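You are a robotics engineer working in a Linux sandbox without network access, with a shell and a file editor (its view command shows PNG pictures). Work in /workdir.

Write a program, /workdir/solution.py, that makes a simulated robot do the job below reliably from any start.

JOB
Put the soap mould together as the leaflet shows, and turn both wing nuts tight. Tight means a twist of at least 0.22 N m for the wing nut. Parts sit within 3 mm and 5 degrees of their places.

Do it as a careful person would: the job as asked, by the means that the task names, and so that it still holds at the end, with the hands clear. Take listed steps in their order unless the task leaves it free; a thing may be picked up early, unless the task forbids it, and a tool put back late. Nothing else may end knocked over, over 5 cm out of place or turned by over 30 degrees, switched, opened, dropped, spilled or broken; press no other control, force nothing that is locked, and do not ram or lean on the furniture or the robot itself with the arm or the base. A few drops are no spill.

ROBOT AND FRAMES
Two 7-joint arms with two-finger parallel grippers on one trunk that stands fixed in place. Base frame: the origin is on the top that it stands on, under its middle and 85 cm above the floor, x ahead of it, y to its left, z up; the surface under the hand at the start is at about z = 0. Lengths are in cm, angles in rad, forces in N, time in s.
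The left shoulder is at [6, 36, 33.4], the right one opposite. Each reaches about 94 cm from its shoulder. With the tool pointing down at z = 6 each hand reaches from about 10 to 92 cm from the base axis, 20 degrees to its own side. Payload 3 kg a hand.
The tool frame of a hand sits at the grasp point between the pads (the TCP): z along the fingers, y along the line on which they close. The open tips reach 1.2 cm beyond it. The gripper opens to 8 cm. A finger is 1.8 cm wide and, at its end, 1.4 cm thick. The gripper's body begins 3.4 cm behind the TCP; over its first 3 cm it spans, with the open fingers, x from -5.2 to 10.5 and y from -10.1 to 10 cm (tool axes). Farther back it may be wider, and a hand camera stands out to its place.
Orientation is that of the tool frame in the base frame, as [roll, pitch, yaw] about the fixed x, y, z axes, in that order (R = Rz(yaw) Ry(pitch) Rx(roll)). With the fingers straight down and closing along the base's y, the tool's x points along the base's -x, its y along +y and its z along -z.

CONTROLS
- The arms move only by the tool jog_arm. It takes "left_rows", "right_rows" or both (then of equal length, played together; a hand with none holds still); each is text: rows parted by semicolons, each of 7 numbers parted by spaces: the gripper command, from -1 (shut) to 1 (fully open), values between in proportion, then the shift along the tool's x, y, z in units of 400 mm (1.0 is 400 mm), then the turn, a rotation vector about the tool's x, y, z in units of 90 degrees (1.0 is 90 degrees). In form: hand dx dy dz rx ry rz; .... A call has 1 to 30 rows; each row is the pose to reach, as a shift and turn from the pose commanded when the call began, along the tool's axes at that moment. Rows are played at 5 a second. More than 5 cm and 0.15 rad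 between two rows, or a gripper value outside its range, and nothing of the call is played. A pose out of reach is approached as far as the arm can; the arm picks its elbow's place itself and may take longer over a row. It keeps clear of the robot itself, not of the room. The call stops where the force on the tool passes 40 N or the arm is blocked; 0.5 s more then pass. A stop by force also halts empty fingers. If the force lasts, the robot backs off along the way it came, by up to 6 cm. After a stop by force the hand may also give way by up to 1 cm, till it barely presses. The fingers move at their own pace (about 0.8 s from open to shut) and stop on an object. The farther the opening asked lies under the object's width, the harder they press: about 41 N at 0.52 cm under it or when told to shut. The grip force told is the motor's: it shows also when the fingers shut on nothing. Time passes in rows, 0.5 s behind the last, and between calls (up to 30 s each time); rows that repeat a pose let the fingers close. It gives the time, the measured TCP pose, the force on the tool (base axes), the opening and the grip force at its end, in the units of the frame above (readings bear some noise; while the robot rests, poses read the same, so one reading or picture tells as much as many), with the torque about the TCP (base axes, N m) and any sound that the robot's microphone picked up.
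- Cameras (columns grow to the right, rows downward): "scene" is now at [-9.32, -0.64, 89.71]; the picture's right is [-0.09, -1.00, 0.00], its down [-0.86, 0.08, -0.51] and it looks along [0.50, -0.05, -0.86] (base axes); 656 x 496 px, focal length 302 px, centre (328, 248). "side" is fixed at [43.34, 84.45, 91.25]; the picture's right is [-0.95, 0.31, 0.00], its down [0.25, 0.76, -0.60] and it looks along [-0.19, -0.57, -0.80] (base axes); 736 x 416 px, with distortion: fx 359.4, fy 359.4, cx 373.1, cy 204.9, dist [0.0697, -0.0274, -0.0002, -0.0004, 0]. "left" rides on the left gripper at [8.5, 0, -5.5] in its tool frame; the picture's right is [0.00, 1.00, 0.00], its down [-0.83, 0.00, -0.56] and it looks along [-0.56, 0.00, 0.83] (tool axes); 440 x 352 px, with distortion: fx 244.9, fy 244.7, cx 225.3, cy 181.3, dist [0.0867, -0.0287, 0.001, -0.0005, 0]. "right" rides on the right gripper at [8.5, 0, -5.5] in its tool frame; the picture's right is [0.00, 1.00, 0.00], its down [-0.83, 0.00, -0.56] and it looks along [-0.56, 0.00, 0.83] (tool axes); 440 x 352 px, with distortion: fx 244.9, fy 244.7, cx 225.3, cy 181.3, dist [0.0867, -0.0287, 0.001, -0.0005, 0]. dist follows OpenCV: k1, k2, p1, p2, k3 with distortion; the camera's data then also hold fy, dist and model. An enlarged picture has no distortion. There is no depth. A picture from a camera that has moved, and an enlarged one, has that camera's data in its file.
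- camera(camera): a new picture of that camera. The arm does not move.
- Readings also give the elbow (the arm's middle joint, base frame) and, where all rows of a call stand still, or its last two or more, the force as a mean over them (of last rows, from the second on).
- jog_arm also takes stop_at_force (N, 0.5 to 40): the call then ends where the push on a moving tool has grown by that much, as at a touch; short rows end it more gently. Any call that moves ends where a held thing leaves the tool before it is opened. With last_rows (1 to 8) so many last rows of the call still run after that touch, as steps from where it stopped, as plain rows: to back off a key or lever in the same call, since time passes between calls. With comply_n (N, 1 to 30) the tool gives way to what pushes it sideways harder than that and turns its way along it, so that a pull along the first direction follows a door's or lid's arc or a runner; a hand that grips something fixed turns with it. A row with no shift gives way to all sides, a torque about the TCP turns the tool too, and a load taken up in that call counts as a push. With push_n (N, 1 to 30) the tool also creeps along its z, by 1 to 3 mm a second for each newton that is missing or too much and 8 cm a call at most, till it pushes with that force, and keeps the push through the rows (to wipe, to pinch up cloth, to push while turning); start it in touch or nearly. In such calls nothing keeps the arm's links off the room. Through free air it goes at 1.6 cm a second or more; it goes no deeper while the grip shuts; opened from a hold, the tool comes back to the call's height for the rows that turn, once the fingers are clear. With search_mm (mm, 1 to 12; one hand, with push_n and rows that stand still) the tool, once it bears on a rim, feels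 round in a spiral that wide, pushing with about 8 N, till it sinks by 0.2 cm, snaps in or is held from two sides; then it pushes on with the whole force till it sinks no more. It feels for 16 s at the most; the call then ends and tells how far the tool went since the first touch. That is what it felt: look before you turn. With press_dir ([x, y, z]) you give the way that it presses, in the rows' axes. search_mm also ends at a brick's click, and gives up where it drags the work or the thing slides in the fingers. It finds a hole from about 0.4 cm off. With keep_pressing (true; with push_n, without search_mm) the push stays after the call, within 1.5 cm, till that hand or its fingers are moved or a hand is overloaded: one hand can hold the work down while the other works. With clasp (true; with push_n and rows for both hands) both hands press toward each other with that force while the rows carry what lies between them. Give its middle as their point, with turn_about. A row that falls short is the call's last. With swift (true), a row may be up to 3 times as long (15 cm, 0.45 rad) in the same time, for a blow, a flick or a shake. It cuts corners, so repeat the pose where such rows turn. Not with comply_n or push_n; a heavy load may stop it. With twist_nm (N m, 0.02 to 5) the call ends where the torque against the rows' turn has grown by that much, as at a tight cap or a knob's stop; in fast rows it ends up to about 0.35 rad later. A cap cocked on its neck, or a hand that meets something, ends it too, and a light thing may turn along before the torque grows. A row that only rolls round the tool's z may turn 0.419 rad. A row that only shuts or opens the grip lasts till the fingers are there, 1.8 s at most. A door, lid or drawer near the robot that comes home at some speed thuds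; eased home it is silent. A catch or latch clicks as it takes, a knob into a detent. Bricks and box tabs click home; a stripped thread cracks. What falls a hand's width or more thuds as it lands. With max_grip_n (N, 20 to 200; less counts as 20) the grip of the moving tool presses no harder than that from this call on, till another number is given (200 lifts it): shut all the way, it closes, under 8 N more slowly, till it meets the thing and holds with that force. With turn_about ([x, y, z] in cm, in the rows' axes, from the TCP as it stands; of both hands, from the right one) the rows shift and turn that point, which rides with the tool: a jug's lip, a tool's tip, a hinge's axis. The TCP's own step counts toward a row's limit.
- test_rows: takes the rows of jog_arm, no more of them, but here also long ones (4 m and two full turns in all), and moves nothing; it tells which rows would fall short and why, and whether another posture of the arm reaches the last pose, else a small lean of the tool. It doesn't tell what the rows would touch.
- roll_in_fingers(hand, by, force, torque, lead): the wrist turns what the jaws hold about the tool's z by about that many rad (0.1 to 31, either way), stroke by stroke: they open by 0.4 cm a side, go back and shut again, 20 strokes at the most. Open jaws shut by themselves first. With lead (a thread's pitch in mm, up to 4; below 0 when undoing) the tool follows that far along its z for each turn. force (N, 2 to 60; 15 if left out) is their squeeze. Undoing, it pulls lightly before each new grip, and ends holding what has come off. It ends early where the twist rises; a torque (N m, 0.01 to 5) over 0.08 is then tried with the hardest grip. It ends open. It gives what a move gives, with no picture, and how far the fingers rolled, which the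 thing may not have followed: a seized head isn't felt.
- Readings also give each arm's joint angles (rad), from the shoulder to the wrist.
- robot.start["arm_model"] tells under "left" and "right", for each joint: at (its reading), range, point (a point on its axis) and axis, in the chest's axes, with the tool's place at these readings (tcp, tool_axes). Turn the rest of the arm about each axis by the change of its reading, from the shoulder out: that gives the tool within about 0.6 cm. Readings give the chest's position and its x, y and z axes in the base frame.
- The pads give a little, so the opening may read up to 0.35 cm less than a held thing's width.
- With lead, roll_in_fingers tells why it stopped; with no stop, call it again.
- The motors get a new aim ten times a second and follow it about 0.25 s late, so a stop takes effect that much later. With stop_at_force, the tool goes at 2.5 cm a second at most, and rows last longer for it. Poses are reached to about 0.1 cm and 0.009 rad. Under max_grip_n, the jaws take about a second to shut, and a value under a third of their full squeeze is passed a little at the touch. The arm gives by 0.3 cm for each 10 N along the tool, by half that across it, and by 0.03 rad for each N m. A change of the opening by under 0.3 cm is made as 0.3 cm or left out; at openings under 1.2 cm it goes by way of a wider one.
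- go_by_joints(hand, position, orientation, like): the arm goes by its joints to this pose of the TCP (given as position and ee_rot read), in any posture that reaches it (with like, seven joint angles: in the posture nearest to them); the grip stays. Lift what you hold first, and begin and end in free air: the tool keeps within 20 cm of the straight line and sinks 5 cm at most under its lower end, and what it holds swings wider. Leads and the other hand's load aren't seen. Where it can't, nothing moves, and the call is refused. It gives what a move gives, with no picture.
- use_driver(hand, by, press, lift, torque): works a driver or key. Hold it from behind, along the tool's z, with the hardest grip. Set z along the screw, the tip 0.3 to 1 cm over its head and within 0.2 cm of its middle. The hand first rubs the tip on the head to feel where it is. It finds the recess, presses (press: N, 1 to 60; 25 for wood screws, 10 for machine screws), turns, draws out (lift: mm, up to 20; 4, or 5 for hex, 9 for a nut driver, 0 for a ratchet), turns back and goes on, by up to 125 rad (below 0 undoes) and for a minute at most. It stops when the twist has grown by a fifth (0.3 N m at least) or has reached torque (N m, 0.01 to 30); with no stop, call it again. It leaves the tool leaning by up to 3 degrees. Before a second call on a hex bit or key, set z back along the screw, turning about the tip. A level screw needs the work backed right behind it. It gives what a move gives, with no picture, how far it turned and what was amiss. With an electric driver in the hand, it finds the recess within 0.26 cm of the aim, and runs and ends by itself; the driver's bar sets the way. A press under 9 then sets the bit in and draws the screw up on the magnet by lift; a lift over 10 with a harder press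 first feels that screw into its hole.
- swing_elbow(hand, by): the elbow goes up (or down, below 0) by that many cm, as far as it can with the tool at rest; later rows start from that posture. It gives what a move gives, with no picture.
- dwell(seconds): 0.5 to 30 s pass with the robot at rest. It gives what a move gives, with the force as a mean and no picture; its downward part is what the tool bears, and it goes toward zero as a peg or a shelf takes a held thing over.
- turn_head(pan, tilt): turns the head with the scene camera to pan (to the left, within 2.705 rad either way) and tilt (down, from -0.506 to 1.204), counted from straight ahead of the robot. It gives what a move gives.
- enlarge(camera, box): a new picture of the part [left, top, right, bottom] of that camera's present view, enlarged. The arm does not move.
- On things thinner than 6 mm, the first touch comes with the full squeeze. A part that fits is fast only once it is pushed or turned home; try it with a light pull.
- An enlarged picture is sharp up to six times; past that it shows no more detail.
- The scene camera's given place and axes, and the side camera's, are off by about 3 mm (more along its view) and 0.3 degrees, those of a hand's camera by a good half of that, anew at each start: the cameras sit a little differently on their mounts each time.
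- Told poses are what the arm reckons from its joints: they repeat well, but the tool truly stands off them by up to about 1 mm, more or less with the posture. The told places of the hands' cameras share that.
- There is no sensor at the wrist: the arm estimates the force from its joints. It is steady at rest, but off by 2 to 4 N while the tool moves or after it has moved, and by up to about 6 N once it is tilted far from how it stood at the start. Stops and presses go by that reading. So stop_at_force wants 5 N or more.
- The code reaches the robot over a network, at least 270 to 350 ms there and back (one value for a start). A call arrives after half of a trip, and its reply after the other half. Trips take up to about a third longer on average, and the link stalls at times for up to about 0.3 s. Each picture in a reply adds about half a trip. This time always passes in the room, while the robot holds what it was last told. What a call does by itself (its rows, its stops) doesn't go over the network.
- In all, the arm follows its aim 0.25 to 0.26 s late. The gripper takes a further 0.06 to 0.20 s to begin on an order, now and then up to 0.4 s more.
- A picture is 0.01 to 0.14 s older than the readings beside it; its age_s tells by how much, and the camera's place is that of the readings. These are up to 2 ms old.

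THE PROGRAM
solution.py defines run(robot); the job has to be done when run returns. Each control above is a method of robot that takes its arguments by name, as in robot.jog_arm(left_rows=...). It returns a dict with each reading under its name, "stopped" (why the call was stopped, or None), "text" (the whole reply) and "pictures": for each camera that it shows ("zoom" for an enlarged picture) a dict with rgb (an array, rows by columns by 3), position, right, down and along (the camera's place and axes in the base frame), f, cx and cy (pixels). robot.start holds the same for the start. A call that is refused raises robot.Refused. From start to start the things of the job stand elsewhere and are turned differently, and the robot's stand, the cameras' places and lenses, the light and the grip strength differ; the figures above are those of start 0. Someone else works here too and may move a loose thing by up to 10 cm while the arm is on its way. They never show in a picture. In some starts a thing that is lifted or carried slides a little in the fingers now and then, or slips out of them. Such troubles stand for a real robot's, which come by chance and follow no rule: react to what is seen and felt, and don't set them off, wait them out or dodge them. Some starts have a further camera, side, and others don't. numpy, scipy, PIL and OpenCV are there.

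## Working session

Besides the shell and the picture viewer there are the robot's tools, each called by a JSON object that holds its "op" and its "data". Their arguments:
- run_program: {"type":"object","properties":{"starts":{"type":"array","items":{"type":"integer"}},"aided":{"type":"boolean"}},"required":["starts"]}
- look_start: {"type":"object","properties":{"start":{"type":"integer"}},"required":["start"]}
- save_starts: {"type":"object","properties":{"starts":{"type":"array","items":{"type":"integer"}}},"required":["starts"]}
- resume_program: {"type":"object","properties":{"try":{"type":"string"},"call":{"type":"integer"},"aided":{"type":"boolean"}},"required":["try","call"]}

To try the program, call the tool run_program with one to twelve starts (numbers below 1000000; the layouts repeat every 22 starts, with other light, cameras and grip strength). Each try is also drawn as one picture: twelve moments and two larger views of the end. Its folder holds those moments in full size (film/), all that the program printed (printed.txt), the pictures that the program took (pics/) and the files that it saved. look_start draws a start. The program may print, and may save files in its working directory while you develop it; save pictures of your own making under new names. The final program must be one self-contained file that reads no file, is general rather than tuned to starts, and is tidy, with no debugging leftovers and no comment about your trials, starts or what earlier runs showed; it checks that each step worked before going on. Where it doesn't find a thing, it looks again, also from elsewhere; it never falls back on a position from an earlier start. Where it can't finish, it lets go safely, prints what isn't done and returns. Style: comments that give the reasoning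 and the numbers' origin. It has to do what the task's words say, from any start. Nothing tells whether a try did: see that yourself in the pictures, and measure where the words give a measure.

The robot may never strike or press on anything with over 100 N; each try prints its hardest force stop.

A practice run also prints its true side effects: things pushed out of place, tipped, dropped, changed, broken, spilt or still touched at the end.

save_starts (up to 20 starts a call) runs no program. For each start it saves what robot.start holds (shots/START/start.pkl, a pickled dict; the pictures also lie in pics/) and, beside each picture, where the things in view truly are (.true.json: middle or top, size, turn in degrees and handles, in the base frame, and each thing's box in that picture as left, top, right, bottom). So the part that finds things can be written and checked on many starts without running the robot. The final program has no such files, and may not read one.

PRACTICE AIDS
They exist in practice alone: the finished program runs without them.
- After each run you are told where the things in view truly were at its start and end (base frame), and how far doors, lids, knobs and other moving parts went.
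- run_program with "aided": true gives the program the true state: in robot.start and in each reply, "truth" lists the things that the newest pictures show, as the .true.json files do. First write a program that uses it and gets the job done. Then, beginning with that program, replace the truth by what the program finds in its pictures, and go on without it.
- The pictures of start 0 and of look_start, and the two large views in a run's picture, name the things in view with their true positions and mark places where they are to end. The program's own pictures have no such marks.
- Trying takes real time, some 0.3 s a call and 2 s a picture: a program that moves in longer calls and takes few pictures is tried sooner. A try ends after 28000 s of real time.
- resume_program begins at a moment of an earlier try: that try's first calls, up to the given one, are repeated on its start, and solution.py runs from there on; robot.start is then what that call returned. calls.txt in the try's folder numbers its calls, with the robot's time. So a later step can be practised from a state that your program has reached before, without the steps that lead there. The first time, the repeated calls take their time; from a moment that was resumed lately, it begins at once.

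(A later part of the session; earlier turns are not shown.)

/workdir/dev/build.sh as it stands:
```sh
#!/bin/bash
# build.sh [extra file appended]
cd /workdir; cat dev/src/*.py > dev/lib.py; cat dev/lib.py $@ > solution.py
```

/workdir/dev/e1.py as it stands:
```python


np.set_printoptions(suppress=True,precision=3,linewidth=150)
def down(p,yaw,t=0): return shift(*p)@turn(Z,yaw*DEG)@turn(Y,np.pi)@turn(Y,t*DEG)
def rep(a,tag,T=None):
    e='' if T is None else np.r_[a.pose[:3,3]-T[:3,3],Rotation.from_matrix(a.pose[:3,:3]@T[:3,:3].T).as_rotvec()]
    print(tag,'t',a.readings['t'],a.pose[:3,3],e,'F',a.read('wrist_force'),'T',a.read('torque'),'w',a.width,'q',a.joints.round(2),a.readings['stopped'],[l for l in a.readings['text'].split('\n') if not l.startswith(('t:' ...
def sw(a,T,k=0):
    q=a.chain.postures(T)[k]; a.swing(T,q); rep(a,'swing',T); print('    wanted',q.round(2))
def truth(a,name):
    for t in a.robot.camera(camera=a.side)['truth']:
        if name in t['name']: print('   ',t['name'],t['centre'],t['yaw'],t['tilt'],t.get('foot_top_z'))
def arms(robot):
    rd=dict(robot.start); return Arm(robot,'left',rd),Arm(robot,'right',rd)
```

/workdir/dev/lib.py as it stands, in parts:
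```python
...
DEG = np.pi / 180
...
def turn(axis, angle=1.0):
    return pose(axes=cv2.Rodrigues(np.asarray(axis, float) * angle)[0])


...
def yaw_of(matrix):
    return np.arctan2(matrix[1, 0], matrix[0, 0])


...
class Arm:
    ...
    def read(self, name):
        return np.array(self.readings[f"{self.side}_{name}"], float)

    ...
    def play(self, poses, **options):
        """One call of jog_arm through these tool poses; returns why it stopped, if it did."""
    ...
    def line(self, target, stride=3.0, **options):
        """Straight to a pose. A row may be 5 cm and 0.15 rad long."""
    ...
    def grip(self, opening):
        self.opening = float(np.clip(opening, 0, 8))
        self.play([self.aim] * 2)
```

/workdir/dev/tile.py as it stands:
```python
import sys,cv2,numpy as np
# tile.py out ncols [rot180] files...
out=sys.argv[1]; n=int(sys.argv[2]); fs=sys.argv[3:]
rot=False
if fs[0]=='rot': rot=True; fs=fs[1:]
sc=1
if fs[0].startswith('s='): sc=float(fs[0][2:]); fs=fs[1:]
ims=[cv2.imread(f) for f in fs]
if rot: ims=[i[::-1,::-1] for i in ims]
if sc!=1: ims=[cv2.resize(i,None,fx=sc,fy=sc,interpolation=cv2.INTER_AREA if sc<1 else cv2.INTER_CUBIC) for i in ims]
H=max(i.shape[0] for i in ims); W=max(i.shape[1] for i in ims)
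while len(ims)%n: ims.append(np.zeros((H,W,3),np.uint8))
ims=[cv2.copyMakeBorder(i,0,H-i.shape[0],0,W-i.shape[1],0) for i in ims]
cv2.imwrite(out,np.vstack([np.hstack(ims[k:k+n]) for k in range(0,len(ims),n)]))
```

{"op": "resume_program", "data": {"try": "012_start18", "call": 45, "aided": true}}

```text
start 18: the program ran to its end; ended at 201 s after 65 calls; force stops 0; side effects: mould nut0 is still touched; picture: runs/013_start18/film.png
truly, at the start (base frame, cm): mould side middle [33.3, 28.8, 3.7], turned 0.0 degrees; mould side middle [33.3, 21.0, 3.7], turned 0.0 degrees; long divider middle [33.3, 24.9, 3.7], turned 0.0 degrees; mould end middle [35.3, -13.7, 3.4], turned 0.0 degrees; mould end middle [17.2, -19.5, 0.6], turned -87.0 degrees; cross divider middle [35.3, -19.9, 3.4], turned 0.0 degrees; cross divider middle [35.3, -22.6, 3.4], turned 0.0 degrees; cross divider middle [35.3, -25.3, 3.4], turned 0.0 degrees; clamp block middle [23.1, 13.2, 3.6], turned -90.0 degrees; clamp block middle [24.8, -19.1, 3.6], turned -101.0 degrees; wing nut middle [23.1, -3.0, 2.0], turned -90.0 degrees; wing nut middle [23.1, -10.2, 2.0], turned -90.0 degrees; sprayer pump handle middle [63.0, 7.0, 24.1], slid to 0.0 (shut 0.0, open 9.0); stain spray trigger middle [50.3, 20.3, 18.3], turned to -0.0 degrees (shut 0.0, open 18.0); shutter crank middle [70.1, -23.0, 38.4], turned to 0.0 degrees (shut 0.0, open 360.0); sprayer trigger button middle [63.0, 1.2, 21.0], slid to -0.0 (shut 0.0, open 0.4)
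truly, at the end (base frame, cm): mould side middle [33.3, 28.8, 3.7], turned 0.0 degrees; mould side middle [33.3, 21.0, 3.7], turned 0.0 degrees; long divider middle [33.3, 24.9, 3.7], turned 0.0 degrees; mould end middle [35.3, -13.7, 3.4], turned 0.0 degrees; mould end middle [17.2, -19.5, 0.6], turned -87.0 degrees; cross divider middle [35.3, -19.9, 3.4], turned 0.0 degrees; cross divider middle [35.3, -22.6, 3.4], turned 0.0 degrees; cross divider middle [35.3, -25.3, 3.4], turned 0.0 degrees; clamp block middle [36.8, -7.7, 5.4], turned -90.0 degrees; clamp block middle [24.8, -19.1, 3.6], turned -101.0 degrees; wing nut middle [36.8, -8.2, 9.1], turned 176.0 degrees; wing nut middle [23.1, -10.2, 2.0], turned -90.0 degrees; mould base middle [36.8, 3.2, 5.3], turned -90.0 degrees; soap mould board middle [33.3, 2.0, 1.2], turned -90.0 degrees; rechargeable battery middle [49.8, -11.0, 2.5], turned -90.0 degrees; rechargeable battery middle [51.0, -8.0, 2.5], turned -90.0 degrees
truly, parts that move: sprayer pump handle slides from 0 (shut) to 90 (open) mm: 0 at the start, 0 to 0 on the way, 0 at the end; stain spray trigger turns from 0 (shut) to 18 (open) degrees: -0 at the start, -0 to -0 on the way, -0 at the end; shutter crank turns from 0 (shut) to 360 (open) degrees: 0 at the start, 0 to 0 on the way, 0 at the end; sprayer trigger button slides from 0 (shut) to 4 (open) mm: -0 at the start, -0 to -0 on the way, -0 at the end
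  F [ 0.  -1.1 -0.1] T [ 0.23 -0.09 -0.07] w 4.06 q [ 0.85  0.37  0.11  2.25 -0.09  0.53  0.77] None []
turn t 160.7 [36.74 -8.29 10.07]  F [-3.2  2.7  0. ] T [-0.2   0.05  0.02] w 4.06 q [ 0.28  0.46  0.65  2.24 -0.51  0.59 -2.08] None []
    clamp block [36.8, -7.7, 5.4] -90.0 0 [2.7, 8.1]
    wing nut [36.8, -8.3, 9.3] 72.0 0 [8.3, 10.4]
back8 t 165.9 [36.79 -8.23 10.03]  F [-0.8 -0.3  1.1] T [ 0.05 -0.09 -0.01] w 5.15 q [ 0.85  0.37  0.11  2.25 -0.1   0.53  0.78] None []
shut t 168.2 [36.78 -8.25 10.03]  F [-0.8 -0.2  0.5] T [ 0.06 -0.06  0.03] w 4.06 q [ 0.85  0.37  0.11  2.25 -0.1   0.53  0.78] None []
turn t 170.9 [36.72 -8.28  9.99]  F [-3.2  2.3  0.8] T [-0.27 -0.03 -0.01] w 4.06 q [ 0.27  0.47  0.66  2.23 -0.52  0.59 -2.09] None []
    clamp block [36.8, -7.7, 5.4] -90.0 0 [2.7, 8.1]
    wing nut [36.8, -8.3, 9.3] -108.0 0 [8.2, 10.3]
back9 t 175.6 [36.8  -8.29  9.99]  F [-1.   0.3  0.7] T [ 0.04 -0.12  0.11] w 5.25 q [ 0.84  0.37  0.11  2.25 -0.1   0.54  0.78] None []
shut t 178.0 [36.8  -8.29  9.99]  F [-1.6  0.5  0.4] T [ 0.01 -0.16  0.09] w 4.06 q [ 0.84  0.37  0.12  2.25 -0.1   0.54  0.78] None []
turn t 180.6 [36.71 -8.27  9.93]  F [-3.3  1.7  1.6] T [-0.28  0.06  0.11] w 4.06 q [ 0.27  0.47  0.66  2.24 -0.52  0.59 -2.09] None []
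    clamp block [36.8, -7.7, 5.4] -90.0 0 [2.7, 8.1]
    wing nut [36.7, -8.3, 9.2] 71.0 0 [8.2, 10.3]
back10 t 185.3 [36.84 -8.29  9.94]  F [ 0.3 -0.2  0.2] T [ 0.25  0.02 -0.1 ] w 5.25 q [ 0.84  0.37  0.11  2.25 -0.09  0.53  0.77] None []
shut t 187.0 [36.8  -8.28  9.93]  F [0.4 0.2 0.9] T [ 0.18  0.1  -0.1 ] w 4.06 q [ 0.84  0.37  0.11  2.25 -0.09  0.53  0.77] None []
turn t 190.9 [36.73 -8.28  9.87]  F [-3.5  2.5  1.7] T [-0.26  0.06  0.06] w 4.06 q [ 0.27  0.47  0.66  2.24 -0.53  0.59 -2.08] None []
    clamp block [36.8, -7.7, 5.4] -90.0 0 [2.7, 8.1]
    wing nut [36.8, -8.3, 9.2] -109.0 0 [8.1, 10.2]
back11 t 196.0 [36.83 -8.24  9.86]  F [-1.  -1.2  0.7] T [ 0.06 -0.13  0.03] w 5.25 q [ 0.84  0.37  0.12  2.25 -0.1   0.53  0.78] None []
shut t 198.0 [36.81 -8.26  9.85]  F [-1.1 -1.   1.4] T [ 0.02 -0.15  0.04] w 4.03 q [ 0.84  0.37  0.12  2.25 -0.1   0.53  0.78] None []
turn t 199.8 [36.75 -8.29  9.83]  F [-1.7 -1.4  0.2] T [ 0.33 -0.31 -0.17] w 4.03 q [ 0.6   0.4   0.35  2.25 -0.29  0.55 -0.4 ] stopped in row 5 (left hand): the torque grew by the amount asked; the commanded pose is now the measured one []
    clamp block [36.8, -7.7, 5.4] -90.0 0 [2.7, 8.1]
    wing nut [36.8, -8.2, 9.1] 175.0 0 [8.1, 10.2]
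```

```bash
cd /workdir && cut -c1-200 runs/013_start18/printed.txt | head -36; tail -3 runs/013_start18/calls.txt
```

```text
start t 75.6 [36.71 -8.32 10.59]  F [-3.1  0.9  4.8] T [ 0.13 -0.43  0.02] w 4.06 q [ 0.65  0.37  0.3   2.26 -0.23  0.53 -0.67] None []
    clamp block [36.7, -7.7, 5.4] -90.0 0 [2.7, 8.1]
    wing nut [36.7, -8.3, 9.7] 167.0 0 [8.7, 10.8]
first t 78.0 [36.71 -8.3  10.56]  F [-4.2  3.   5.4] T [-0.06  0.05  0.03] w 4.06 q [ 0.33  0.43  0.61  2.25 -0.45  0.57 -2.13] None []
    clamp block [36.8, -7.7, 5.4] -90.0 0 [2.7, 8.1]
    wing nut [36.7, -8.3, 9.7] 75.0 0 [8.7, 10.8]
open t 80.5 [36.71 -8.29 10.55]  F [-0.4  0.2 -0.8] T [ 0.11 -0.07  0.02] w 5.25 q [ 0.33  0.43  0.61  2.25 -0.45  0.57 -2.13] None []
    clamp block [36.8, -7.7, 5.4] -90.0 0 [2.7, 8.1]
    wing nut [36.7, -8.3, 9.7] 75.0 0 [8.7, 10.8]
yaw 165.21768888562474
back0 t 85.1 [36.82 -8.24 10.43]  F [-1.2 -0.4 -1.2] T [ 0.1  -0.08  0.07] w 5.25 q [ 0.88  0.36  0.08  2.26 -0.06  0.54  0.76] None []
shut t 87.5 [36.82 -8.25 10.42]  F [-1.2  0.  -1.4] T [ 0.06 -0.15  0.08] w 4.06 q [ 0.88  0.36  0.08  2.26 -0.06  0.54  0.75] None []
turn t 90.1 [36.7  -8.28 10.39]  F [-4.1  2.9 -0.4] T [-0.24 -0.21 -0.03] w 4.06 q [ 0.32  0.44  0.62  2.24 -0.47  0.59 -2.12] None []
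    clamp block [36.8, -7.7, 5.4] -90.0 0 [2.7, 8.1]
    wing nut [36.8, -8.3, 9.7] -105.0 0 [8.6, 10.7]
back1 t 95.2 [36.81 -8.28 10.39]  F [-0.1 -0.7  0.6] T [ 0.19 -0.03 -0.06] w 5.25 q [ 0.87  0.36  0.09  2.25 -0.07  0.55  0.76] None []
shut t 96.8 [36.82 -8.29 10.39]  F [-0.2 -0.9  0.6] T [ 0.19 -0.02 -0.06] w 4.06 q [ 0.87  0.36  0.09  2.25 -0.08  0.55  0.76] None []
turn t 100.7 [36.76 -8.28 10.34]  F [-1.6  0.4  0.3] T [-0.03  0.04  0.04] w 4.06 q [ 0.31  0.45  0.63  2.24 -0.48  0.58 -2.11] None []
    clamp block [36.8, -7.7, 5.4] -90.0 0 [2.7, 8.1]
    wing nut [36.8, -8.3, 9.6] 74.0 0 [8.6, 10.7]
back2 t 106.0 [36.83 -8.29 10.32]  F [-1.3 -1.6  1.6] T [ 0.26 -0.29  0.01] w 5.25 q [ 0.87  0.36  0.09  2.25 -0.08  0.55  0.76] None []
shut t 107.7 [36.82 -8.28 10.3 ]  F [-1.2 -3.2  0.4] T [ 0.4  -0.26  0.06] w 4.06 q [ 0.87  0.36  0.09  2.25 -0.09  0.54  0.77] None []
turn t 110.4 [36.72 -8.28 10.25]  F [-3.7  1.5 -0.8] T [-0.25 -0.08  0.09] w 4.06 q [ 0.3   0.45  0.64  2.24 -0.48  0.59 -2.11] None []
    clamp block [36.8, -7.7, 5.4] -90.0 0 [2.7, 8.1]
    wing nut [36.8, -8.3, 9.6] -106.0 0 [8.5, 10.6]
back3 t 115.5 [36.79 -8.32 10.29]  F [-0.5 -0.4  0.1] T [ 0.12 -0.1   0.01] w 5.25 q [ 0.86  0.36  0.1   2.25 -0.08  0.54  0.77] None []
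shut t 117.6 [36.8  -8.31 10.27]  F [-0.4 -0.4  0. ] T [ 0.1  -0.12  0.03] w 4.06 q [ 0.86  0.36  0.1   2.25 -0.08  0.54  0.76] None []
turn t 120.3 [36.72 -8.29 10.23]  F [-4.   1.7 -1.6] T [-0.29 -0.08  0.01] w 4.06 q [ 0.3   0.45  0.64  2.24 -0.48  0.59 -2.1 ] None []
    clamp block [36.8, -7.7, 5.4] -90.0 0 [2.7, 8.1]
    wing nut [36.7, -8.3, 9.5] 74.0 0 [8.5, 10.6]
back4 t 125.0 [36.8  -8.3  10.25]  F [ 1.8 -2.8 -1. ] T [0.37 0.13 0.03] w 5.25 q [ 0.86  0.36  0.1   2.25 -0.08  0.54  0.77] None []
shut t 127.2 [36.8  -8.3  10.23]  F [ 1.7 -2.8 -1. ] T [0.34 0.14 0.03] w 4.06 q [ 0.86  0.36  0.1   2.25 -0.08  0.54  0.76] None []
turn t 129.9 [36.72 -8.26 10.17]  F [-4.4  2.   1.2] T [-0.14 -0.11 -0.03] w 4.06 q [ 0.3   0.46  0.64  2.24 -0.5   0.59 -2.09] None []
    clamp block [36.8, -7.7, 5.4] -90.0 0 [2.7, 8.1]
    wing nut [36.8, -8.3, 9.5] -107.0 0 [8.4, 10.5]
back5 t 134.7 [36.79 -8.3  10.18]  F [-1.   0.3 -1.3] T [ 0.12 -0.19  0.05] w 5.25 q [ 0.86  0.36  0.1   2.25 -0.08  0.54  0.76] None []
108 198.0 s jog_arm
109 199.8 s jog_arm
110 200.2 s camera
```

```bash
cd /workdir && cat > dev/m.py <<'EOF'
def run(robot):
    L,R=arms(robot); a=L; a.opening=0
    def tr():
        for t in a.robot.camera(camera=a.side)['truth']:
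            if ('wing' in t['name'] or 'clamp' in t['name']) and t['centre'][0]>30: print('   ',t['name'],t['centre'],t['yaw'],t['tilt'],t['foot_top_z'])
    rep(a,'start'); tr()
    for k in range(24):
        s=a.play([a.aim@turn(Z,0.06)]*3); print('%.1f'%(yaw_of(a.pose)/DEG),end=' '); rep(a,'turn%d'%k); tr()
        if abs(a.read('torque')[2])>1.6: break
EOF
dev/build.sh dev/e1.py dev/m.py
```

```text
(no output)
```

{"op": "resume_program", "data": {"try": "013_start18", "call": 108, "aided": true}}

```text
start 18: the program ran to its end; ended at 248 s after 49 calls; force stops 0; side effects: mould nut0 is still touched; picture: runs/014_start18/film.png
truly, at the start (base frame, cm): mould side middle [33.3, 28.8, 3.7], turned 0.0 degrees; mould side middle [33.3, 21.0, 3.7], turned 0.0 degrees; long divider middle [33.3, 24.9, 3.7], turned 0.0 degrees; mould end middle [35.3, -13.7, 3.4], turned 0.0 degrees; mould end middle [17.2, -19.5, 0.6], turned -87.0 degrees; cross divider middle [35.3, -19.9, 3.4], turned 0.0 degrees; cross divider middle [35.3, -22.6, 3.4], turned 0.0 degrees; cross divider middle [35.3, -25.3, 3.4], turned 0.0 degrees; clamp block middle [23.1, 13.2, 3.6], turned -90.0 degrees; clamp block middle [24.8, -19.1, 3.6], turned -101.0 degrees; wing nut middle [23.1, -3.0, 2.0], turned -90.0 degrees; wing nut middle [23.1, -10.2, 2.0], turned -90.0 degrees; sprayer pump handle middle [63.0, 7.0, 24.1], slid to 0.0 (shut 0.0, open 9.0); stain spray trigger middle [50.3, 20.3, 18.3], turned to -0.0 degrees (shut 0.0, open 18.0); shutter crank middle [70.1, -23.0, 38.4], turned to 0.0 degrees (shut 0.0, open 360.0); sprayer trigger button middle [63.0, 1.2, 21.0], slid to -0.0 (shut 0.0, open 0.4)
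truly, at the end (base frame, cm): mould side middle [33.3, 28.8, 3.7], turned 0.0 degrees; mould side middle [33.3, 21.0, 3.7], turned 0.0 degrees; long divider middle [33.3, 24.9, 3.7], turned 0.0 degrees; mould end middle [35.3, -13.7, 3.4], turned 0.0 degrees; mould end middle [17.2, -19.5, 0.6], turned -87.0 degrees; cross divider middle [35.3, -19.9, 3.4], turned 0.0 degrees; cross divider middle [35.3, -22.6, 3.4], turned 0.0 degrees; cross divider middle [35.3, -25.3, 3.4], turned 0.0 degrees; clamp block middle [36.8, -7.7, 5.4], turned -90.0 degrees; clamp block middle [24.8, -19.1, 3.6], turned -101.0 degrees; wing nut middle [36.8, -8.2, 9.2], turned 169.0 degrees; wing nut middle [23.1, -10.2, 2.0], turned -90.0 degrees; mould base middle [36.8, 3.2, 5.3], turned -90.0 degrees; soap mould board middle [33.3, 2.0, 1.2], turned -90.0 degrees; rechargeable battery middle [49.8, -11.0, 2.5], turned -90.0 degrees; rechargeable battery middle [51.0, -8.0, 2.5], turned -90.0 degrees
truly, parts that move: sprayer pump handle slides from 0 (shut) to 90 (open) mm: 0 at the start, 0 to 0 on the way, 0 at the end; stain spray trigger turns from 0 (shut) to 18 (open) degrees: -0 at the start, -0 to -0 on the way, -0 at the end; shutter crank turns from 0 (shut) to 360 (open) degrees: 0 at the start, 0 to 0 on the way, 0 at the end; sprayer trigger button slides from 0 (shut) to 4 (open) mm: -0 at the start, -0 to -0 on the way, -0 at the end
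57.0 0 [8.1, 10.2]
113.6 turn14 t 228.8 [36.8  -8.31  9.84]  F [-0.7 -1.2  0.2] T [ 0.34 -0.37  0.09] w 4.03 q [ 0.68  0.39  0.28  2.25 -0.22  0.54 -0.03] None []
    clamp block [36.8, -7.7, 5.4] -90.0 0 [2.7, 8.1]
    wing nut [36.8, -8.2, 9.2] -161.0 0 [8.1, 10.2]
110.5 turn15 t 230.8 [36.8  -8.3   9.85]  F [-1.   0.5 -0.6] T [-0.01 -0.27  0.15] w 4.03 q [ 0.66  0.39  0.29  2.25 -0.23  0.54 -0.09] None []
    clamp block [36.8, -7.7, 5.4] -90.0 0 [2.7, 8.1]
    wing nut [36.8, -8.2, 9.2] -164.0 0 [8.1, 10.2]
107.0 turn16 t 232.9 [36.8  -8.31  9.85]  F [-1.9 -0.2  0.8] T [-0.05 -0.26  0.27] w 4.03 q [ 0.65  0.39  0.3   2.25 -0.24  0.54 -0.14] None []
    clamp block [36.8, -7.7, 5.4] -90.0 0 [2.7, 8.1]
    wing nut [36.8, -8.2, 9.2] -167.0 0 [8.1, 10.2]
103.5 turn17 t 235.0 [36.78 -8.32  9.84]  F [-0.5 -0.6  0.6] T [-0.03 -0.03  0.07] w 4.03 q [ 0.64  0.39  0.31  2.25 -0.25  0.54 -0.19] None []
    clamp block [36.8, -7.7, 5.4] -90.0 0 [2.7, 8.1]
    wing nut [36.8, -8.2, 9.2] -171.0 0 [8.1, 10.2]
100.2 turn18 t 236.9 [36.8  -8.34  9.84]  F [-3.  -0.2  0.7] T [ 0.1  -0.11  0.28] w 4.03 q [ 0.63  0.39  0.32  2.25 -0.26  0.55 -0.24] None []
    clamp block [36.8, -7.7, 5.4] -90.0 0 [2.7, 8.1]
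    wing nut [36.8, -8.3, 9.2] -174.0 0 [8.1, 10.2]
96.9 turn19 t 239.0 [36.81 -8.33  9.86]  F [-3.  -1.2 -1.2] T [ 0.29 -0.2   0.25] w 4.03 q [ 0.62  0.39  0.33  2.24 -0.26  0.55 -0.3 ] None []
    clamp block [36.8, -7.7, 5.4] -90.0 0 [2.7, 8.1]
    wing nut [36.8, -8.3, 9.2] -177.0 0 [8.1, 10.2]
93.6 turn20 t 241.0 [36.77 -8.33  9.84]  F [-2.5  1.2  0.2] T [-0.04 -0.31  0.19] w 4.03 q [ 0.61  0.39  0.34  2.24 -0.27  0.55 -0.35] None []
    clamp block [36.8, -7.7, 5.4] -90.0 0 [2.7, 8.1]
    wing nut [36.8, -8.3, 9.2] 179.0 0 [8.1, 10.2]
90.3 turn21 t 243.0 [36.73 -8.3   9.86]  F [-3.8  1.5  0.1] T [-0.08 -0.3   0.41] w 4.03 q [ 0.6   0.4   0.35  2.25 -0.28  0.55 -0.4 ] None []
    clamp block [36.8, -7.7, 5.4] -90.0 0 [2.7, 8.1]
    wing nut [36.7, -8.2, 9.2] 176.0 0 [8.1, 10.2]
86.8 turn22 t 245.0 [36.74 -8.3   9.87]  F [-5.  -0.8  0.2] T [ 0.03 -0.38  0.36] w 4.03 q [ 0.59  0.4   0.36  2.24 -0.29  0.55 -0.45] None []
    clamp block [36.8, -7.7, 5.4] -90.0 0 [2.7, 8.1]
    wing nut [36.8, -8.2, 9.2] 172.0 0 [8.1, 10.2]
83.3 turn23 t 247.1 [36.72 -8.3   9.86]  F [-3.3  0.8 -0.8] T [ 0.01 -0.17  0.3 ] w 4.03 q [ 0.57  0.4   0.37  2.25 -0.3   0.55 -0.51] None []
    clamp block [36.8, -7.7, 5.4] -90.0 0 [2.7, 8.1]
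    wing nut [36.7, -8.2, 9.2] 169.0 0 [8.1, 10.2]
```

```bash
cd /workdir && sed -e 's/ q \[[^]]*\]//' runs/014_start18/printed.txt | grep -v clamp | cut -c1-200 | paste - - | cut -c1-220; grep clamp runs/014_start18/printed.txt | uniq -c
```

```text
start t 198.0 [36.82 -8.29  9.85]  F [-1.1 -1.   1.4] T [ 0.02 -0.15  0.04] w 4.03 None []	    wing nut [36.8, -8.3, 9.2] -109.0 0 [8.1, 10.2]
161.9 turn0 t 200.0 [36.82 -8.3   9.85]  F [0.1 0.7 2.3] T [ 0.07 -0.08  0.02] w 4.03 None []	    wing nut [36.8, -8.3, 9.2] -112.0 0 [8.1, 10.2]
158.2 turn1 t 202.0 [36.82 -8.3   9.85]  F [0.9 0.  1.5] T [0.1  0.04 0.1 ] w 4.03 None []	    wing nut [36.8, -8.3, 9.2] -116.0 0 [8.1, 10.2]
155.0 turn2 t 204.0 [36.82 -8.3   9.85]  F [ 0.9 -0.1 -0.6] T [0.06 0.05 0.01] w 4.03 None []	    wing nut [36.8, -8.3, 9.2] -119.0 0 [8.1, 10.2]
151.6 turn3 t 206.1 [36.82 -8.3   9.85]  F [-0.5  0.  -0.9] T [ 0.1  -0.16 -0.01] w 4.03 None []	    wing nut [36.8, -8.3, 9.2] -123.0 0 [8.1, 10.2]
148.1 turn4 t 208.0 [36.81 -8.31  9.84]  F [-0.4 -0.3  0.8] T [ 0.05 -0.04  0.06] w 4.03 None []	    wing nut [36.8, -8.3, 9.2] -126.0 0 [8.1, 10.2]
144.5 turn5 t 210.1 [36.81 -8.31  9.84]  F [ 0.6 -0.4  0.4] T [ 0.13 -0.01  0.  ] w 4.03 None []	    wing nut [36.8, -8.3, 9.2] -130.0 0 [8.1, 10.2]
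141.2 turn6 t 212.1 [36.81 -8.31  9.84]  F [-0.7 -1.9  0.8] T [ 0.26 -0.18  0.01] w 4.03 None []	    wing nut [36.8, -8.3, 9.2] -133.0 0 [8.1, 10.2]
137.8 turn7 t 214.1 [36.81 -8.31  9.84]  F [-3.  -0.9  0.1] T [ 0.17 -0.32 -0.03] w 4.03 None []	    wing nut [36.8, -8.3, 9.2] -137.0 0 [8.1, 10.2]
134.2 turn8 t 216.1 [36.81 -8.31  9.84]  F [-1.  -0.5 -0.6] T [ 0.1  -0.13 -0.04] w 4.03 None []	    wing nut [36.8, -8.3, 9.2] -140.0 0 [8.1, 10.2]
130.7 turn9 t 218.1 [36.81 -8.32  9.84]  F [-0.3 -1.   1. ] T [0.18 0.   0.03] w 4.03 None []	    wing nut [36.8, -8.3, 9.2] -144.0 0 [8.1, 10.2]
127.5 turn10 t 220.2 [36.8  -8.32  9.84]  F [-1.7 -0.3  0.6] T [ 0.09 -0.25  0.09] w 4.03 None []	    wing nut [36.8, -8.3, 9.2] -147.0 0 [8.1, 10.2]
124.0 turn11 t 222.2 [36.8  -8.32  9.84]  F [ 0.5 -1.1  0.3] T [ 0.18 -0.05 -0.02] w 4.03 None []	    wing nut [36.8, -8.3, 9.2] -150.0 0 [8.1, 10.2]
120.5 turn12 t 224.2 [36.8  -8.32  9.84]  F [-0.9 -0.1  2. ] T [ 0.17 -0.14  0.02] w 4.03 None []	    wing nut [36.8, -8.3, 9.2] -154.0 0 [8.1, 10.2]
117.2 turn13 t 226.1 [36.8  -8.32  9.83]  F [-2.7 -2.5  0.3] T [ 0.32 -0.41  0.02] w 4.03 None []	    wing nut [36.8, -8.3, 9.2] -157.0 0 [8.1, 10.2]
113.6 turn14 t 228.8 [36.8  -8.31  9.84]  F [-0.7 -1.2  0.2] T [ 0.34 -0.37  0.09] w 4.03 None []	    wing nut [36.8, -8.2, 9.2] -161.0 0 [8.1, 10.2]
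110.5 turn15 t 230.8 [36.8  -8.3   9.85]  F [-1.   0.5 -0.6] T [-0.01 -0.27  0.15] w 4.03 None []	    wing nut [36.8, -8.2, 9.2] -164.0 0 [8.1, 10.2]
107.0 turn16 t 232.9 [36.8  -8.31  9.85]  F [-1.9 -0.2  0.8] T [-0.05 -0.26  0.27] w 4.03 None []	    wing nut [36.8, -8.2, 9.2] -167.0 0 [8.1, 10.2]
103.5 turn17 t 235.0 [36.78 -8.32  9.84]  F [-0.5 -0.6  0.6] T [-0.03 -0.03  0.07] w 4.03 None []	    wing nut [36.8, -8.2, 9.2] -171.0 0 [8.1, 10.2]
100.2 turn18 t 236.9 [36.8  -8.34  9.84]  F [-3.  -0.2  0.7] T [ 0.1  -0.11  0.28] w 4.03 None []	    wing nut [36.8, -8.3, 9.2] -174.0 0 [8.1, 10.2]
96.9 turn19 t 239.0 [36.81 -8.33  9.86]  F [-3.  -1.2 -1.2] T [ 0.29 -0.2   0.25] w 4.03 None []	    wing nut [36.8, -8.3, 9.2] -177.0 0 [8.1, 10.2]
93.6 turn20 t 241.0 [36.77 -8.33  9.84]  F [-2.5  1.2  0.2] T [-0.04 -0.31  0.19] w 4.03 None []	    wing nut [36.8, -8.3, 9.2] 179.0 0 [8.1, 10.2]
90.3 turn21 t 243.0 [36.73 -8.3   9.86]  F [-3.8  1.5  0.1] T [-0.08 -0.3   0.41] w 4.03 None []	    wing nut [36.7, -8.2, 9.2] 176.0 0 [8.1, 10.2]
86.8 turn22 t 245.0 [36.74 -8.3   9.87]  F [-5.  -0.8  0.2] T [ 0.03 -0.38  0.36] w 4.03 None []	    wing nut [36.8, -8.2, 9.2] 172.0 0 [8.1, 10.2]
83.3 turn23 t 247.1 [36.72 -8.3   9.86]  F [-3.3  0.8 -0.8] T [ 0.01 -0.17  0.3 ] w 4.03 None []	    wing nut [36.7, -8.2, 9.2] 169.0 0 [8.1, 10.2]
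     25     clamp block [36.8, -7.7, 5.4] -90.0 0 [2.7, 8.1]
```

```bash
cd /workdir && tail -2 runs/014_start18/calls.txt
cat > dev/m.py <<'EOF'
def run(robot):
    L,R=arms(robot); a=L; a.opening=0
    def tr():
        out=''
        for t in a.robot.camera(camera=a.side)['truth']:
            if ('wing' in t['name'] or 'clamp' in t['name']) and t['centre'][0]>30: out+=' %s %s %s'%(t['name'][:4],t['yaw'],t['tilt'])
        return out
    for k in range(16):
        s=a.play([a.aim@turn(Z,0.12)]*3); print('%.1f'%(yaw_of(a.pose)/DEG),a.read('torque'),a.read('wrist_force'),a.width,a.read('gripper_force'),s,[l for l in a.readings['text'].split('\n') if 'sound' in l or 'heard' in l or 'crack' in l],tr())
        if abs(a.read('torque')[2])>2.0: break
EOF
dev/build.sh dev/e1.py dev/m.py
```

```text
156 247.1 s jog_arm
157 247.5 s camera
```

{"op": "resume_program", "data": {"try": "014_start18", "call": 156, "aided": true}}

```text
start 18: the program ran to its end; ended at 281 s after 32 calls; force stops 0; side effects: mould nut0 is still touched; picture: runs/015_start18/film.png
truly, at the start (base frame, cm): mould side middle [33.3, 28.8, 3.7], turned 0.0 degrees; mould side middle [33.3, 21.0, 3.7], turned 0.0 degrees; long divider middle [33.3, 24.9, 3.7], turned 0.0 degrees; mould end middle [35.3, -13.7, 3.4], turned 0.0 degrees; mould end middle [17.2, -19.5, 0.6], turned -87.0 degrees; cross divider middle [35.3, -19.9, 3.4], turned 0.0 degrees; cross divider middle [35.3, -22.6, 3.4], turned 0.0 degrees; cross divider middle [35.3, -25.3, 3.4], turned 0.0 degrees; clamp block middle [23.1, 13.2, 3.6], turned -90.0 degrees; clamp block middle [24.8, -19.1, 3.6], turned -101.0 degrees; wing nut middle [23.1, -3.0, 2.0], turned -90.0 degrees; wing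 nut middle [23.1, -10.2, 2.0], turned -90.0 degrees; sprayer pump handle middle [63.0, 7.0, 24.1], slid to 0.0 (shut 0.0, open 9.0); stain spray trigger middle [50.3, 20.3, 18.3], turned to -0.0 degrees (shut 0.0, open 18.0); shutter crank middle [70.1, -23.0, 38.4], turned to 0.0 degrees (shut 0.0, open 360.0); sprayer trigger button middle [63.0, 1.2, 21.0], slid to -0.0 (shut 0.0, open 0.4)
truly, at the end (base frame, cm): mould side middle [33.3, 28.8, 3.7], turned 0.0 degrees; mould side middle [33.3, 21.0, 3.7], turned 0.0 degrees; long divider middle [33.3, 24.9, 3.7], turned 0.0 degrees; mould end middle [35.3, -13.7, 3.4], turned 0.0 degrees; mould end middle [17.2, -19.5, 0.6], turned -87.0 degrees; cross divider middle [35.3, -19.9, 3.4], turned 0.0 degrees; cross divider middle [35.3, -22.6, 3.4], turned 0.0 degrees; cross divider middle [35.3, -25.3, 3.4], turned 0.0 degrees; clamp block middle [36.8, -7.7, 5.4], turned -90.0 degrees; clamp block middle [24.8, -19.1, 3.6], turned -101.0 degrees; wing nut middle [36.7, -8.3, 9.1], turned 178.0 degrees; wing nut middle [23.1, -10.2, 2.0], turned -90.0 degrees; mould base middle [36.7, 3.1, 5.3], turned -90.0 degrees; soap mould board middle [33.3, 2.0, 1.2], turned -90.0 degrees; rechargeable battery middle [49.8, -11.0, 2.5], turned -90.0 degrees; rechargeable battery middle [51.0, -8.0, 2.5], turned -90.0 degrees
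truly, parts that move: sprayer pump handle slides from 0 (shut) to 90 (open) mm: 0 at the start, 0 to 0 on the way, 0 at the end; stain spray trigger turns from 0 (shut) to 18 (open) degrees: -0 at the start, -0 to -0 on the way, -0 at the end; shutter crank turns from 0 (shut) to 360 (open) degrees: 0 at the start, 0 to 0 on the way, 0 at the end; sprayer trigger button slides from 0 (shut) to 4 (open) mm: -0 at the start, -0 to -0 on the way, -0 at the end
76.9 [ 0.3  -0.14  0.43] [-3.8 -1.8 -0.9] 4.03 43.2 None []  clam -90.0 0 wing 163.0 0
70.0 [ 0.28 -0.13  0.67] [-5.  -3.2 -0.1] 4.06 42.9 None []  clam -90.0 0 wing 159.0 0
62.9 [ 0.03 -0.09  0.48] [-2.2 -0.9  0. ] 4.03 41.7 None []  clam -90.0 0 wing 159.0 0
55.8 [ 0.2  -0.06  0.29] [-0.5  1.1  0.2] 3.98 41.1 None []  clam -90.0 0 wing 158.0 0
48.4 [ 0.01 -0.2   0.01] [-2.8  0.  -0.7] 3.9 36.8 None []  clam -90.0 0 wing 159.0 0
41.0 [ 0.19 -0.04 -0.2 ] [1.7 2.3 1.2] 3.61 29.8 None []  clam -90.0 1 wing 171.0 1
34.4 [0.17 0.02 0.11] [-0.2  1.   2.5] 1.4 42.9 None []  clam -90.0 0 wing -172.0 0
28.2 [0.2  0.05 0.26] [ 0.4 -0.5  3. ] 1.38 42.4 None []  clam -90.0 0 wing -173.0 0
21.3 [ 0.21 -0.04  0.34] [-1.1 -0.1  3.7] 1.38 42.7 None []  clam -90.0 0 wing -178.0 0
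14.5 [-0.11 -0.24  0.3 ] [-2.2 -0.6  1.7] 1.4 42.7 None []  clam -90.0 0 wing 178.0 0
7.3 [-0.04 -0.11  0.15] [-1.  -0.3  1.5] 1.46 43.1 None []  clam -90.0 0 wing 178.0 0
0.2 [-0.01 -0.1   0.18] [ 1.5 -0.2  0.9] 1.48 43.3 None []  clam -90.0 0 wing 178.0 0
-6.7 [-0.01 -0.09  0.13] [-2.6  0.9  4.2] 1.48 43.3 None []  clam -90.0 0 wing 178.0 0
-13.8 [ 0.18 -0.13  0.02] [-0.3 -0.9  4.5] 1.43 42.8 None []  clam -90.0 0 wing 178.0 0
-20.5 [ 0.01 -0.08 -0.06] [ 0.8 -1.9  2.6] 1.4 42.4 None []  clam -90.0 0 wing 178.0 0
-26.9 [-0.2  -0.17  0.24] [-1.7 -3.2  2.8] 1.38 43.2 None []  clam -90.0 0 wing 178.0 0
```

```bash
cd /workdir && cat runs/015_start18/printed.txt | cut -c1-220
```

```text
76.9 [ 0.3  -0.14  0.43] [-3.8 -1.8 -0.9] 4.03 43.2 None []  clam -90.0 0 wing 163.0 0
70.0 [ 0.28 -0.13  0.67] [-5.  -3.2 -0.1] 4.06 42.9 None []  clam -90.0 0 wing 159.0 0
62.9 [ 0.03 -0.09  0.48] [-2.2 -0.9  0. ] 4.03 41.7 None []  clam -90.0 0 wing 159.0 0
55.8 [ 0.2  -0.06  0.29] [-0.5  1.1  0.2] 3.98 41.1 None []  clam -90.0 0 wing 158.0 0
48.4 [ 0.01 -0.2   0.01] [-2.8  0.  -0.7] 3.9 36.8 None []  clam -90.0 0 wing 159.0 0
41.0 [ 0.19 -0.04 -0.2 ] [1.7 2.3 1.2] 3.61 29.8 None []  clam -90.0 1 wing 171.0 1
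34.4 [0.17 0.02 0.11] [-0.2  1.   2.5] 1.4 42.9 None []  clam -90.0 0 wing -172.0 0
28.2 [0.2  0.05 0.26] [ 0.4 -0.5  3. ] 1.38 42.4 None []  clam -90.0 0 wing -173.0 0
21.3 [ 0.21 -0.04  0.34] [-1.1 -0.1  3.7] 1.38 42.7 None []  clam -90.0 0 wing -178.0 0
14.5 [-0.11 -0.24  0.3 ] [-2.2 -0.6  1.7] 1.4 42.7 None []  clam -90.0 0 wing 178.0 0
7.3 [-0.04 -0.11  0.15] [-1.  -0.3  1.5] 1.46 43.1 None []  clam -90.0 0 wing 178.0 0
0.2 [-0.01 -0.1   0.18] [ 1.5 -0.2  0.9] 1.48 43.3 None []  clam -90.0 0 wing 178.0 0
-6.7 [-0.01 -0.09  0.13] [-2.6  0.9  4.2] 1.48 43.3 None []  clam -90.0 0 wing 178.0 0
-13.8 [ 0.18 -0.13  0.02] [-0.3 -0.9  4.5] 1.43 42.8 None []  clam -90.0 0 wing 178.0 0
-20.5 [ 0.01 -0.08 -0.06] [ 0.8 -1.9  2.6] 1.4 42.4 None []  clam -90.0 0 wing 178.0 0
-26.9 [-0.2  -0.17  0.24] [-1.7 -3.2  2.8] 1.38 43.2 None []  clam -90.0 0 wing 178.0 0
```

```bash
cd /workdir
cat > dev/m.py <<'EOF'
def run(robot):
    L,R=arms(robot); a=L; a.opening=0
    def tr():
        out=''
        for t in a.robot.camera(camera=a.side)['truth']:
            if ('wing' in t['name'] or 'clamp' in t['name']) and t['centre'][0]>30: out+=' %s %s %s'%(t['name'][:4],t['yaw'],t['tilt'])
        return out
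    a.grip(5.4); print(tr())
    a.line(a.aim@turn(Z,-65*DEG)); a.grip(2.2); print(a.width,tr())
    for k in range(24):
        s=a.play([a.aim@turn(Z,0.12)]*3); print('%.1f'%(yaw_of(a.pose)/DEG),a.read('torque'),a.read('wrist_force'),a.width,a.read('gripper_force'),s,[l for l in a.readings['text'].split('\n') if 'sound' in l or 'heard' in l or 'crack' in l],tr())
        if abs(a.read('torque')[2])>2.0: break
EOF
dev/build.sh dev/e1.py dev/m.py
```

```text
(no output)
```

{"op": "resume_program", "data": {"try": "013_start18", "call": 109, "aided": true}}

```text
start 18: the program ran to its end; ended at 250 s after 47 calls; force stops 0; side effects: mould nut0 is still touched; picture: runs/016_start18/film.png
truly, at the start (base frame, cm): mould side middle [33.3, 28.8, 3.7], turned 0.0 degrees; mould side middle [33.3, 21.0, 3.7], turned 0.0 degrees; long divider middle [33.3, 24.9, 3.7], turned 0.0 degrees; mould end middle [35.3, -13.7, 3.4], turned 0.0 degrees; mould end middle [17.2, -19.5, 0.6], turned -87.0 degrees; cross divider middle [35.3, -19.9, 3.4], turned 0.0 degrees; cross divider middle [35.3, -22.6, 3.4], turned 0.0 degrees; cross divider middle [35.3, -25.3, 3.4], turned 0.0 degrees; clamp block middle [23.1, 13.2, 3.6], turned -90.0 degrees; clamp block middle [24.8, -19.1, 3.6], turned -101.0 degrees; wing nut middle [23.1, -3.0, 2.0], turned -90.0 degrees; wing nut middle [23.1, -10.2, 2.0], turned -90.0 degrees; sprayer pump handle middle [63.0, 7.0, 24.1], slid to 0.0 (shut 0.0, open 9.0); stain spray trigger middle [50.3, 20.3, 18.3], turned to -0.0 degrees (shut 0.0, open 18.0); shutter crank middle [70.1, -23.0, 38.4], turned to 0.0 degrees (shut 0.0, open 360.0); sprayer trigger button middle [63.0, 1.2, 21.0], slid to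 -0.0 (shut 0.0, open 0.4)
truly, at the end (base frame, cm): mould side middle [33.3, 28.8, 3.7], turned 0.0 degrees; mould side middle [33.3, 21.0, 3.7], turned 0.0 degrees; long divider middle [33.3, 24.9, 3.7], turned 0.0 degrees; mould end middle [35.3, -13.7, 3.4], turned 0.0 degrees; mould end middle [17.2, -19.5, 0.6], turned -87.0 degrees; cross divider middle [35.3, -19.9, 3.4], turned 0.0 degrees; cross divider middle [35.3, -22.6, 3.4], turned 0.0 degrees; cross divider middle [35.3, -25.3, 3.4], turned 0.0 degrees; clamp block middle [36.7, -7.6, 5.4], turned -91.0 degrees; clamp block middle [24.8, -19.1, 3.6], turned -101.0 degrees; wing nut middle [36.6, -8.2, 9.2], turned 65.0 degrees; wing nut middle [23.1, -10.2, 2.0], turned -90.0 degrees; mould base middle [36.7, 3.2, 5.3], turned -90.0 degrees; soap mould board middle [33.3, 2.0, 1.2], turned -90.0 degrees; rechargeable battery middle [49.8, -11.0, 2.5], turned -90.0 degrees; rechargeable battery middle [51.0, -8.0, 2.5], turned -90.0 degrees
truly, parts that move: sprayer pump handle slides from 0 (shut) to 90 (open) mm: 0 at the start, 0 to 0 on the way, 0 at the end; stain spray trigger turns from 0 (shut) to 18 (open) degrees: -0 at the start, -0 to -0 on the way, -0 at the end; shutter crank turns from 0 (shut) to 360 (open) degrees: 0 at the start, 0 to 0 on the way, 0 at the end; sprayer trigger button slides from 0 (shut) to 4 (open) mm: -0 at the start, -0 to -0 on the way, -0 at the end
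 clam -90.0 0 wing 176.0 0
2.24  clam -90.0 0 wing 176.0 0
148.6 [ 0.02 -0.2   0.01] [-1.3 -0.2  0.8] 2.24 0.2 None []  clam -90.0 0 wing 176.0 0
141.6 [ 0.22 -0.07  0.02] [ 0.1 -1.8  0.5] 2.24 0.1 None []  clam -90.0 0 wing 176.0 0
134.6 [ 0.07 -0.21  0.1 ] [-1.7  0.   0. ] 2.26 0.5 None []  clam -90.0 0 wing 176.0 0
128.0 [-0.11 -0.09  0.03] [-1.3  0.4  1.1] 2.21 0.1 None []  clam -90.0 0 wing 164.0 0
121.1 [ 0.08 -0.04 -0.06] [0.1 0.  2. ] 2.21 0.4 None []  clam -90.0 0 wing 164.0 0
115.1 [ 0.03 -0.25  0.64] [-2.1  0.7  1.7] 2.37 19.8 None []  clam -90.0 0 wing 162.0 0
108.2 [ 0.12 -0.13  0.64] [-4.7 -0.1  1.4] 2.34 18.3 None []  clam -91.0 0 wing 154.0 0
101.6 [-0.21 -0.21  0.82] [-3.3  0.5  0. ] 2.31 18.3 None []  clam -91.0 0 wing 148.0 0
95.0 [-0.06  0.16  0.92] [-4.9  2.4  3.7] 2.31 17.7 None []  clam -91.0 0 wing 141.0 0
88.3 [-0.06 -0.22  1.09] [-5.1  0.4 -0.6] 2.31 17.9 None []  clam -91.0 0 wing 135.0 0
81.4 [ 0.   -0.13  1.12] [-5.7 -0.7 -0.3] 2.34 19.3 None []  clam -91.0 0 wing 128.0 0
74.9 [-0.41 -0.19  1.37] [-4.1  0.4  1.4] 2.39 21.0 None []  clam -91.0 0 wing 122.0 0
67.9 [-0.23 -0.35  1.29] [-5.6 -3.5  1.2] 2.39 21.1 None []  clam -91.0 0 wing 115.0 0
61.3 [-0.1   0.09  1.35] [-7.4  1.2  4.6] 2.42 23.4 the arm fell short []  clam -91.0 0 wing 109.0 0
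54.7 [-0.18 -0.09  1.5 ] [-3.8 -5.9 -0.5] 2.44 23.5 None []  clam -91.0 0 wing 103.0 0
47.9 [-0.18 -0.04  1.57] [-7.7  2.1  2.2] 2.5 23.7 None []  clam -91.0 0 wing 97.0 0
41.3 [ 0.54 -0.1   1.72] [-8.9 -0.6  3.7] 2.52 25.3 None []  clam -91.0 0 wing 91.0 0
34.6 [-0.47 -0.16  1.72] [-6.1 -3.2 -0.6] 2.55 26.5 None []  clam -91.0 0 wing 84.0 0
27.7 [ 0.64 -0.1   1.86] [-7.9 -2.2  2.5] 2.57 27.0 None []  clam -91.0 0 wing 78.0 0
21.1 [ 0.63 -0.23  1.82] [-9.5 -1.7  0.9] 2.6 28.1 None []  clam -91.0 0 wing 71.0 0
14.5 [ 0.67 -0.34  2.13] [-10.3  -1.8   1.6] 2.65 30.1 None []  clam -91.0 0 wing 65.0 0
```

```bash
cd /workdir
for r in runs/00[3-9]* runs/010*; do echo $r $(ls $r/pics/*.png | xargs -n1 basename | tr '\n' ' '); done | cut -c1-700; cat runs/004_start0/pics/$(ls runs/004_start0/pics | grep zoom.json | head -1)
```

```text
runs/003_start0 000_left.png 000_right.png 000_scene.png 000_side.png 001_zoom.png 002_zoom.png 003_zoom.png 005_left.png 006_zoom.png 008_zoom.png 009_zoom.png 010_zoom.png 011_zoom.png
runs/004_start0 000_left.png 000_right.png 000_scene.png 000_side.png 005_left.png 006_zoom.png 007_zoom.png 008_zoom.png 009_zoom.png 010_zoom.png 011_zoom.png 012_zoom.png 013_zoom.png 014_zoom.png
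runs/005_start0 000_left.png 000_right.png 000_scene.png 000_side.png 006_right.png 007_zoom.png 008_zoom.png 009_zoom.png 010_zoom.png 011_zoom.png 013_zoom.png 014_zoom.png 016_right.png 017_zoom.png 018_zoom.png 019_zoom.png 022_right.png 023_zoom.png 025_zoom.png 026_zoom.png 027_zoom.png 028_zoom.png 032_left.png 033_zoom.png 034_zoom.png 035_zoom.png 037_zoom.png 038_zoom.png 043_left.png 044_zoom.png 045_zoom.png 048_left.png 049_zoom.png 050_zoom.png 051_right.png
runs/006_start18 000_left.png 000_right.png 000_scene.png 000_side.png 017_right.png
runs/007_start18 000_left.png 000_right.png 000_scene.png 000_side.png 001_right.png 018_right.png 019_right.png 024_right.png 029_right.png 033_right.png 034_zoom.png 038_right.png 039_zoom.png 041_right.png 043_zoom.png 045_right.png 048_right.png 049_zoom.png
runs/008_start0 000_left.png 000_right.png 000_scene.png 000_side.png 005_right.png 007_right.png 010_right.png 012_right.png 014_left.png 017_left.png 020_left.png 022_left.png 028_right.png 030_right.png
runs/009_start18 000_left.png 000_right.png 000_scene.png 000_side.png
runs/010_start18 000_left.png 000_right.png 000_scene.png 000_side.png
{"position": [21.85, 46.11, 30.2], "right": [-0.0017, 1.0, -0.0002], "down": [0.6548, 0.0013, 0.7558], "along": [0.7558, 0.0012, -0.6548], "f": 877.0, "cx": 576.5, "cy": 494.1, "age_s": 0.04}
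```

```bash
cd /workdir && P=runs/005_start0/pics && python dev/tile.py /tmp/a.png 3 $P/006_right.png $P/016_right.png $P/022_right.png $P/032_left.png $P/043_left.png $P/048_left.png $P/007_zoom.png $P/017_zoom.png $P/033_zoom.png
```

```text
(no output)
```

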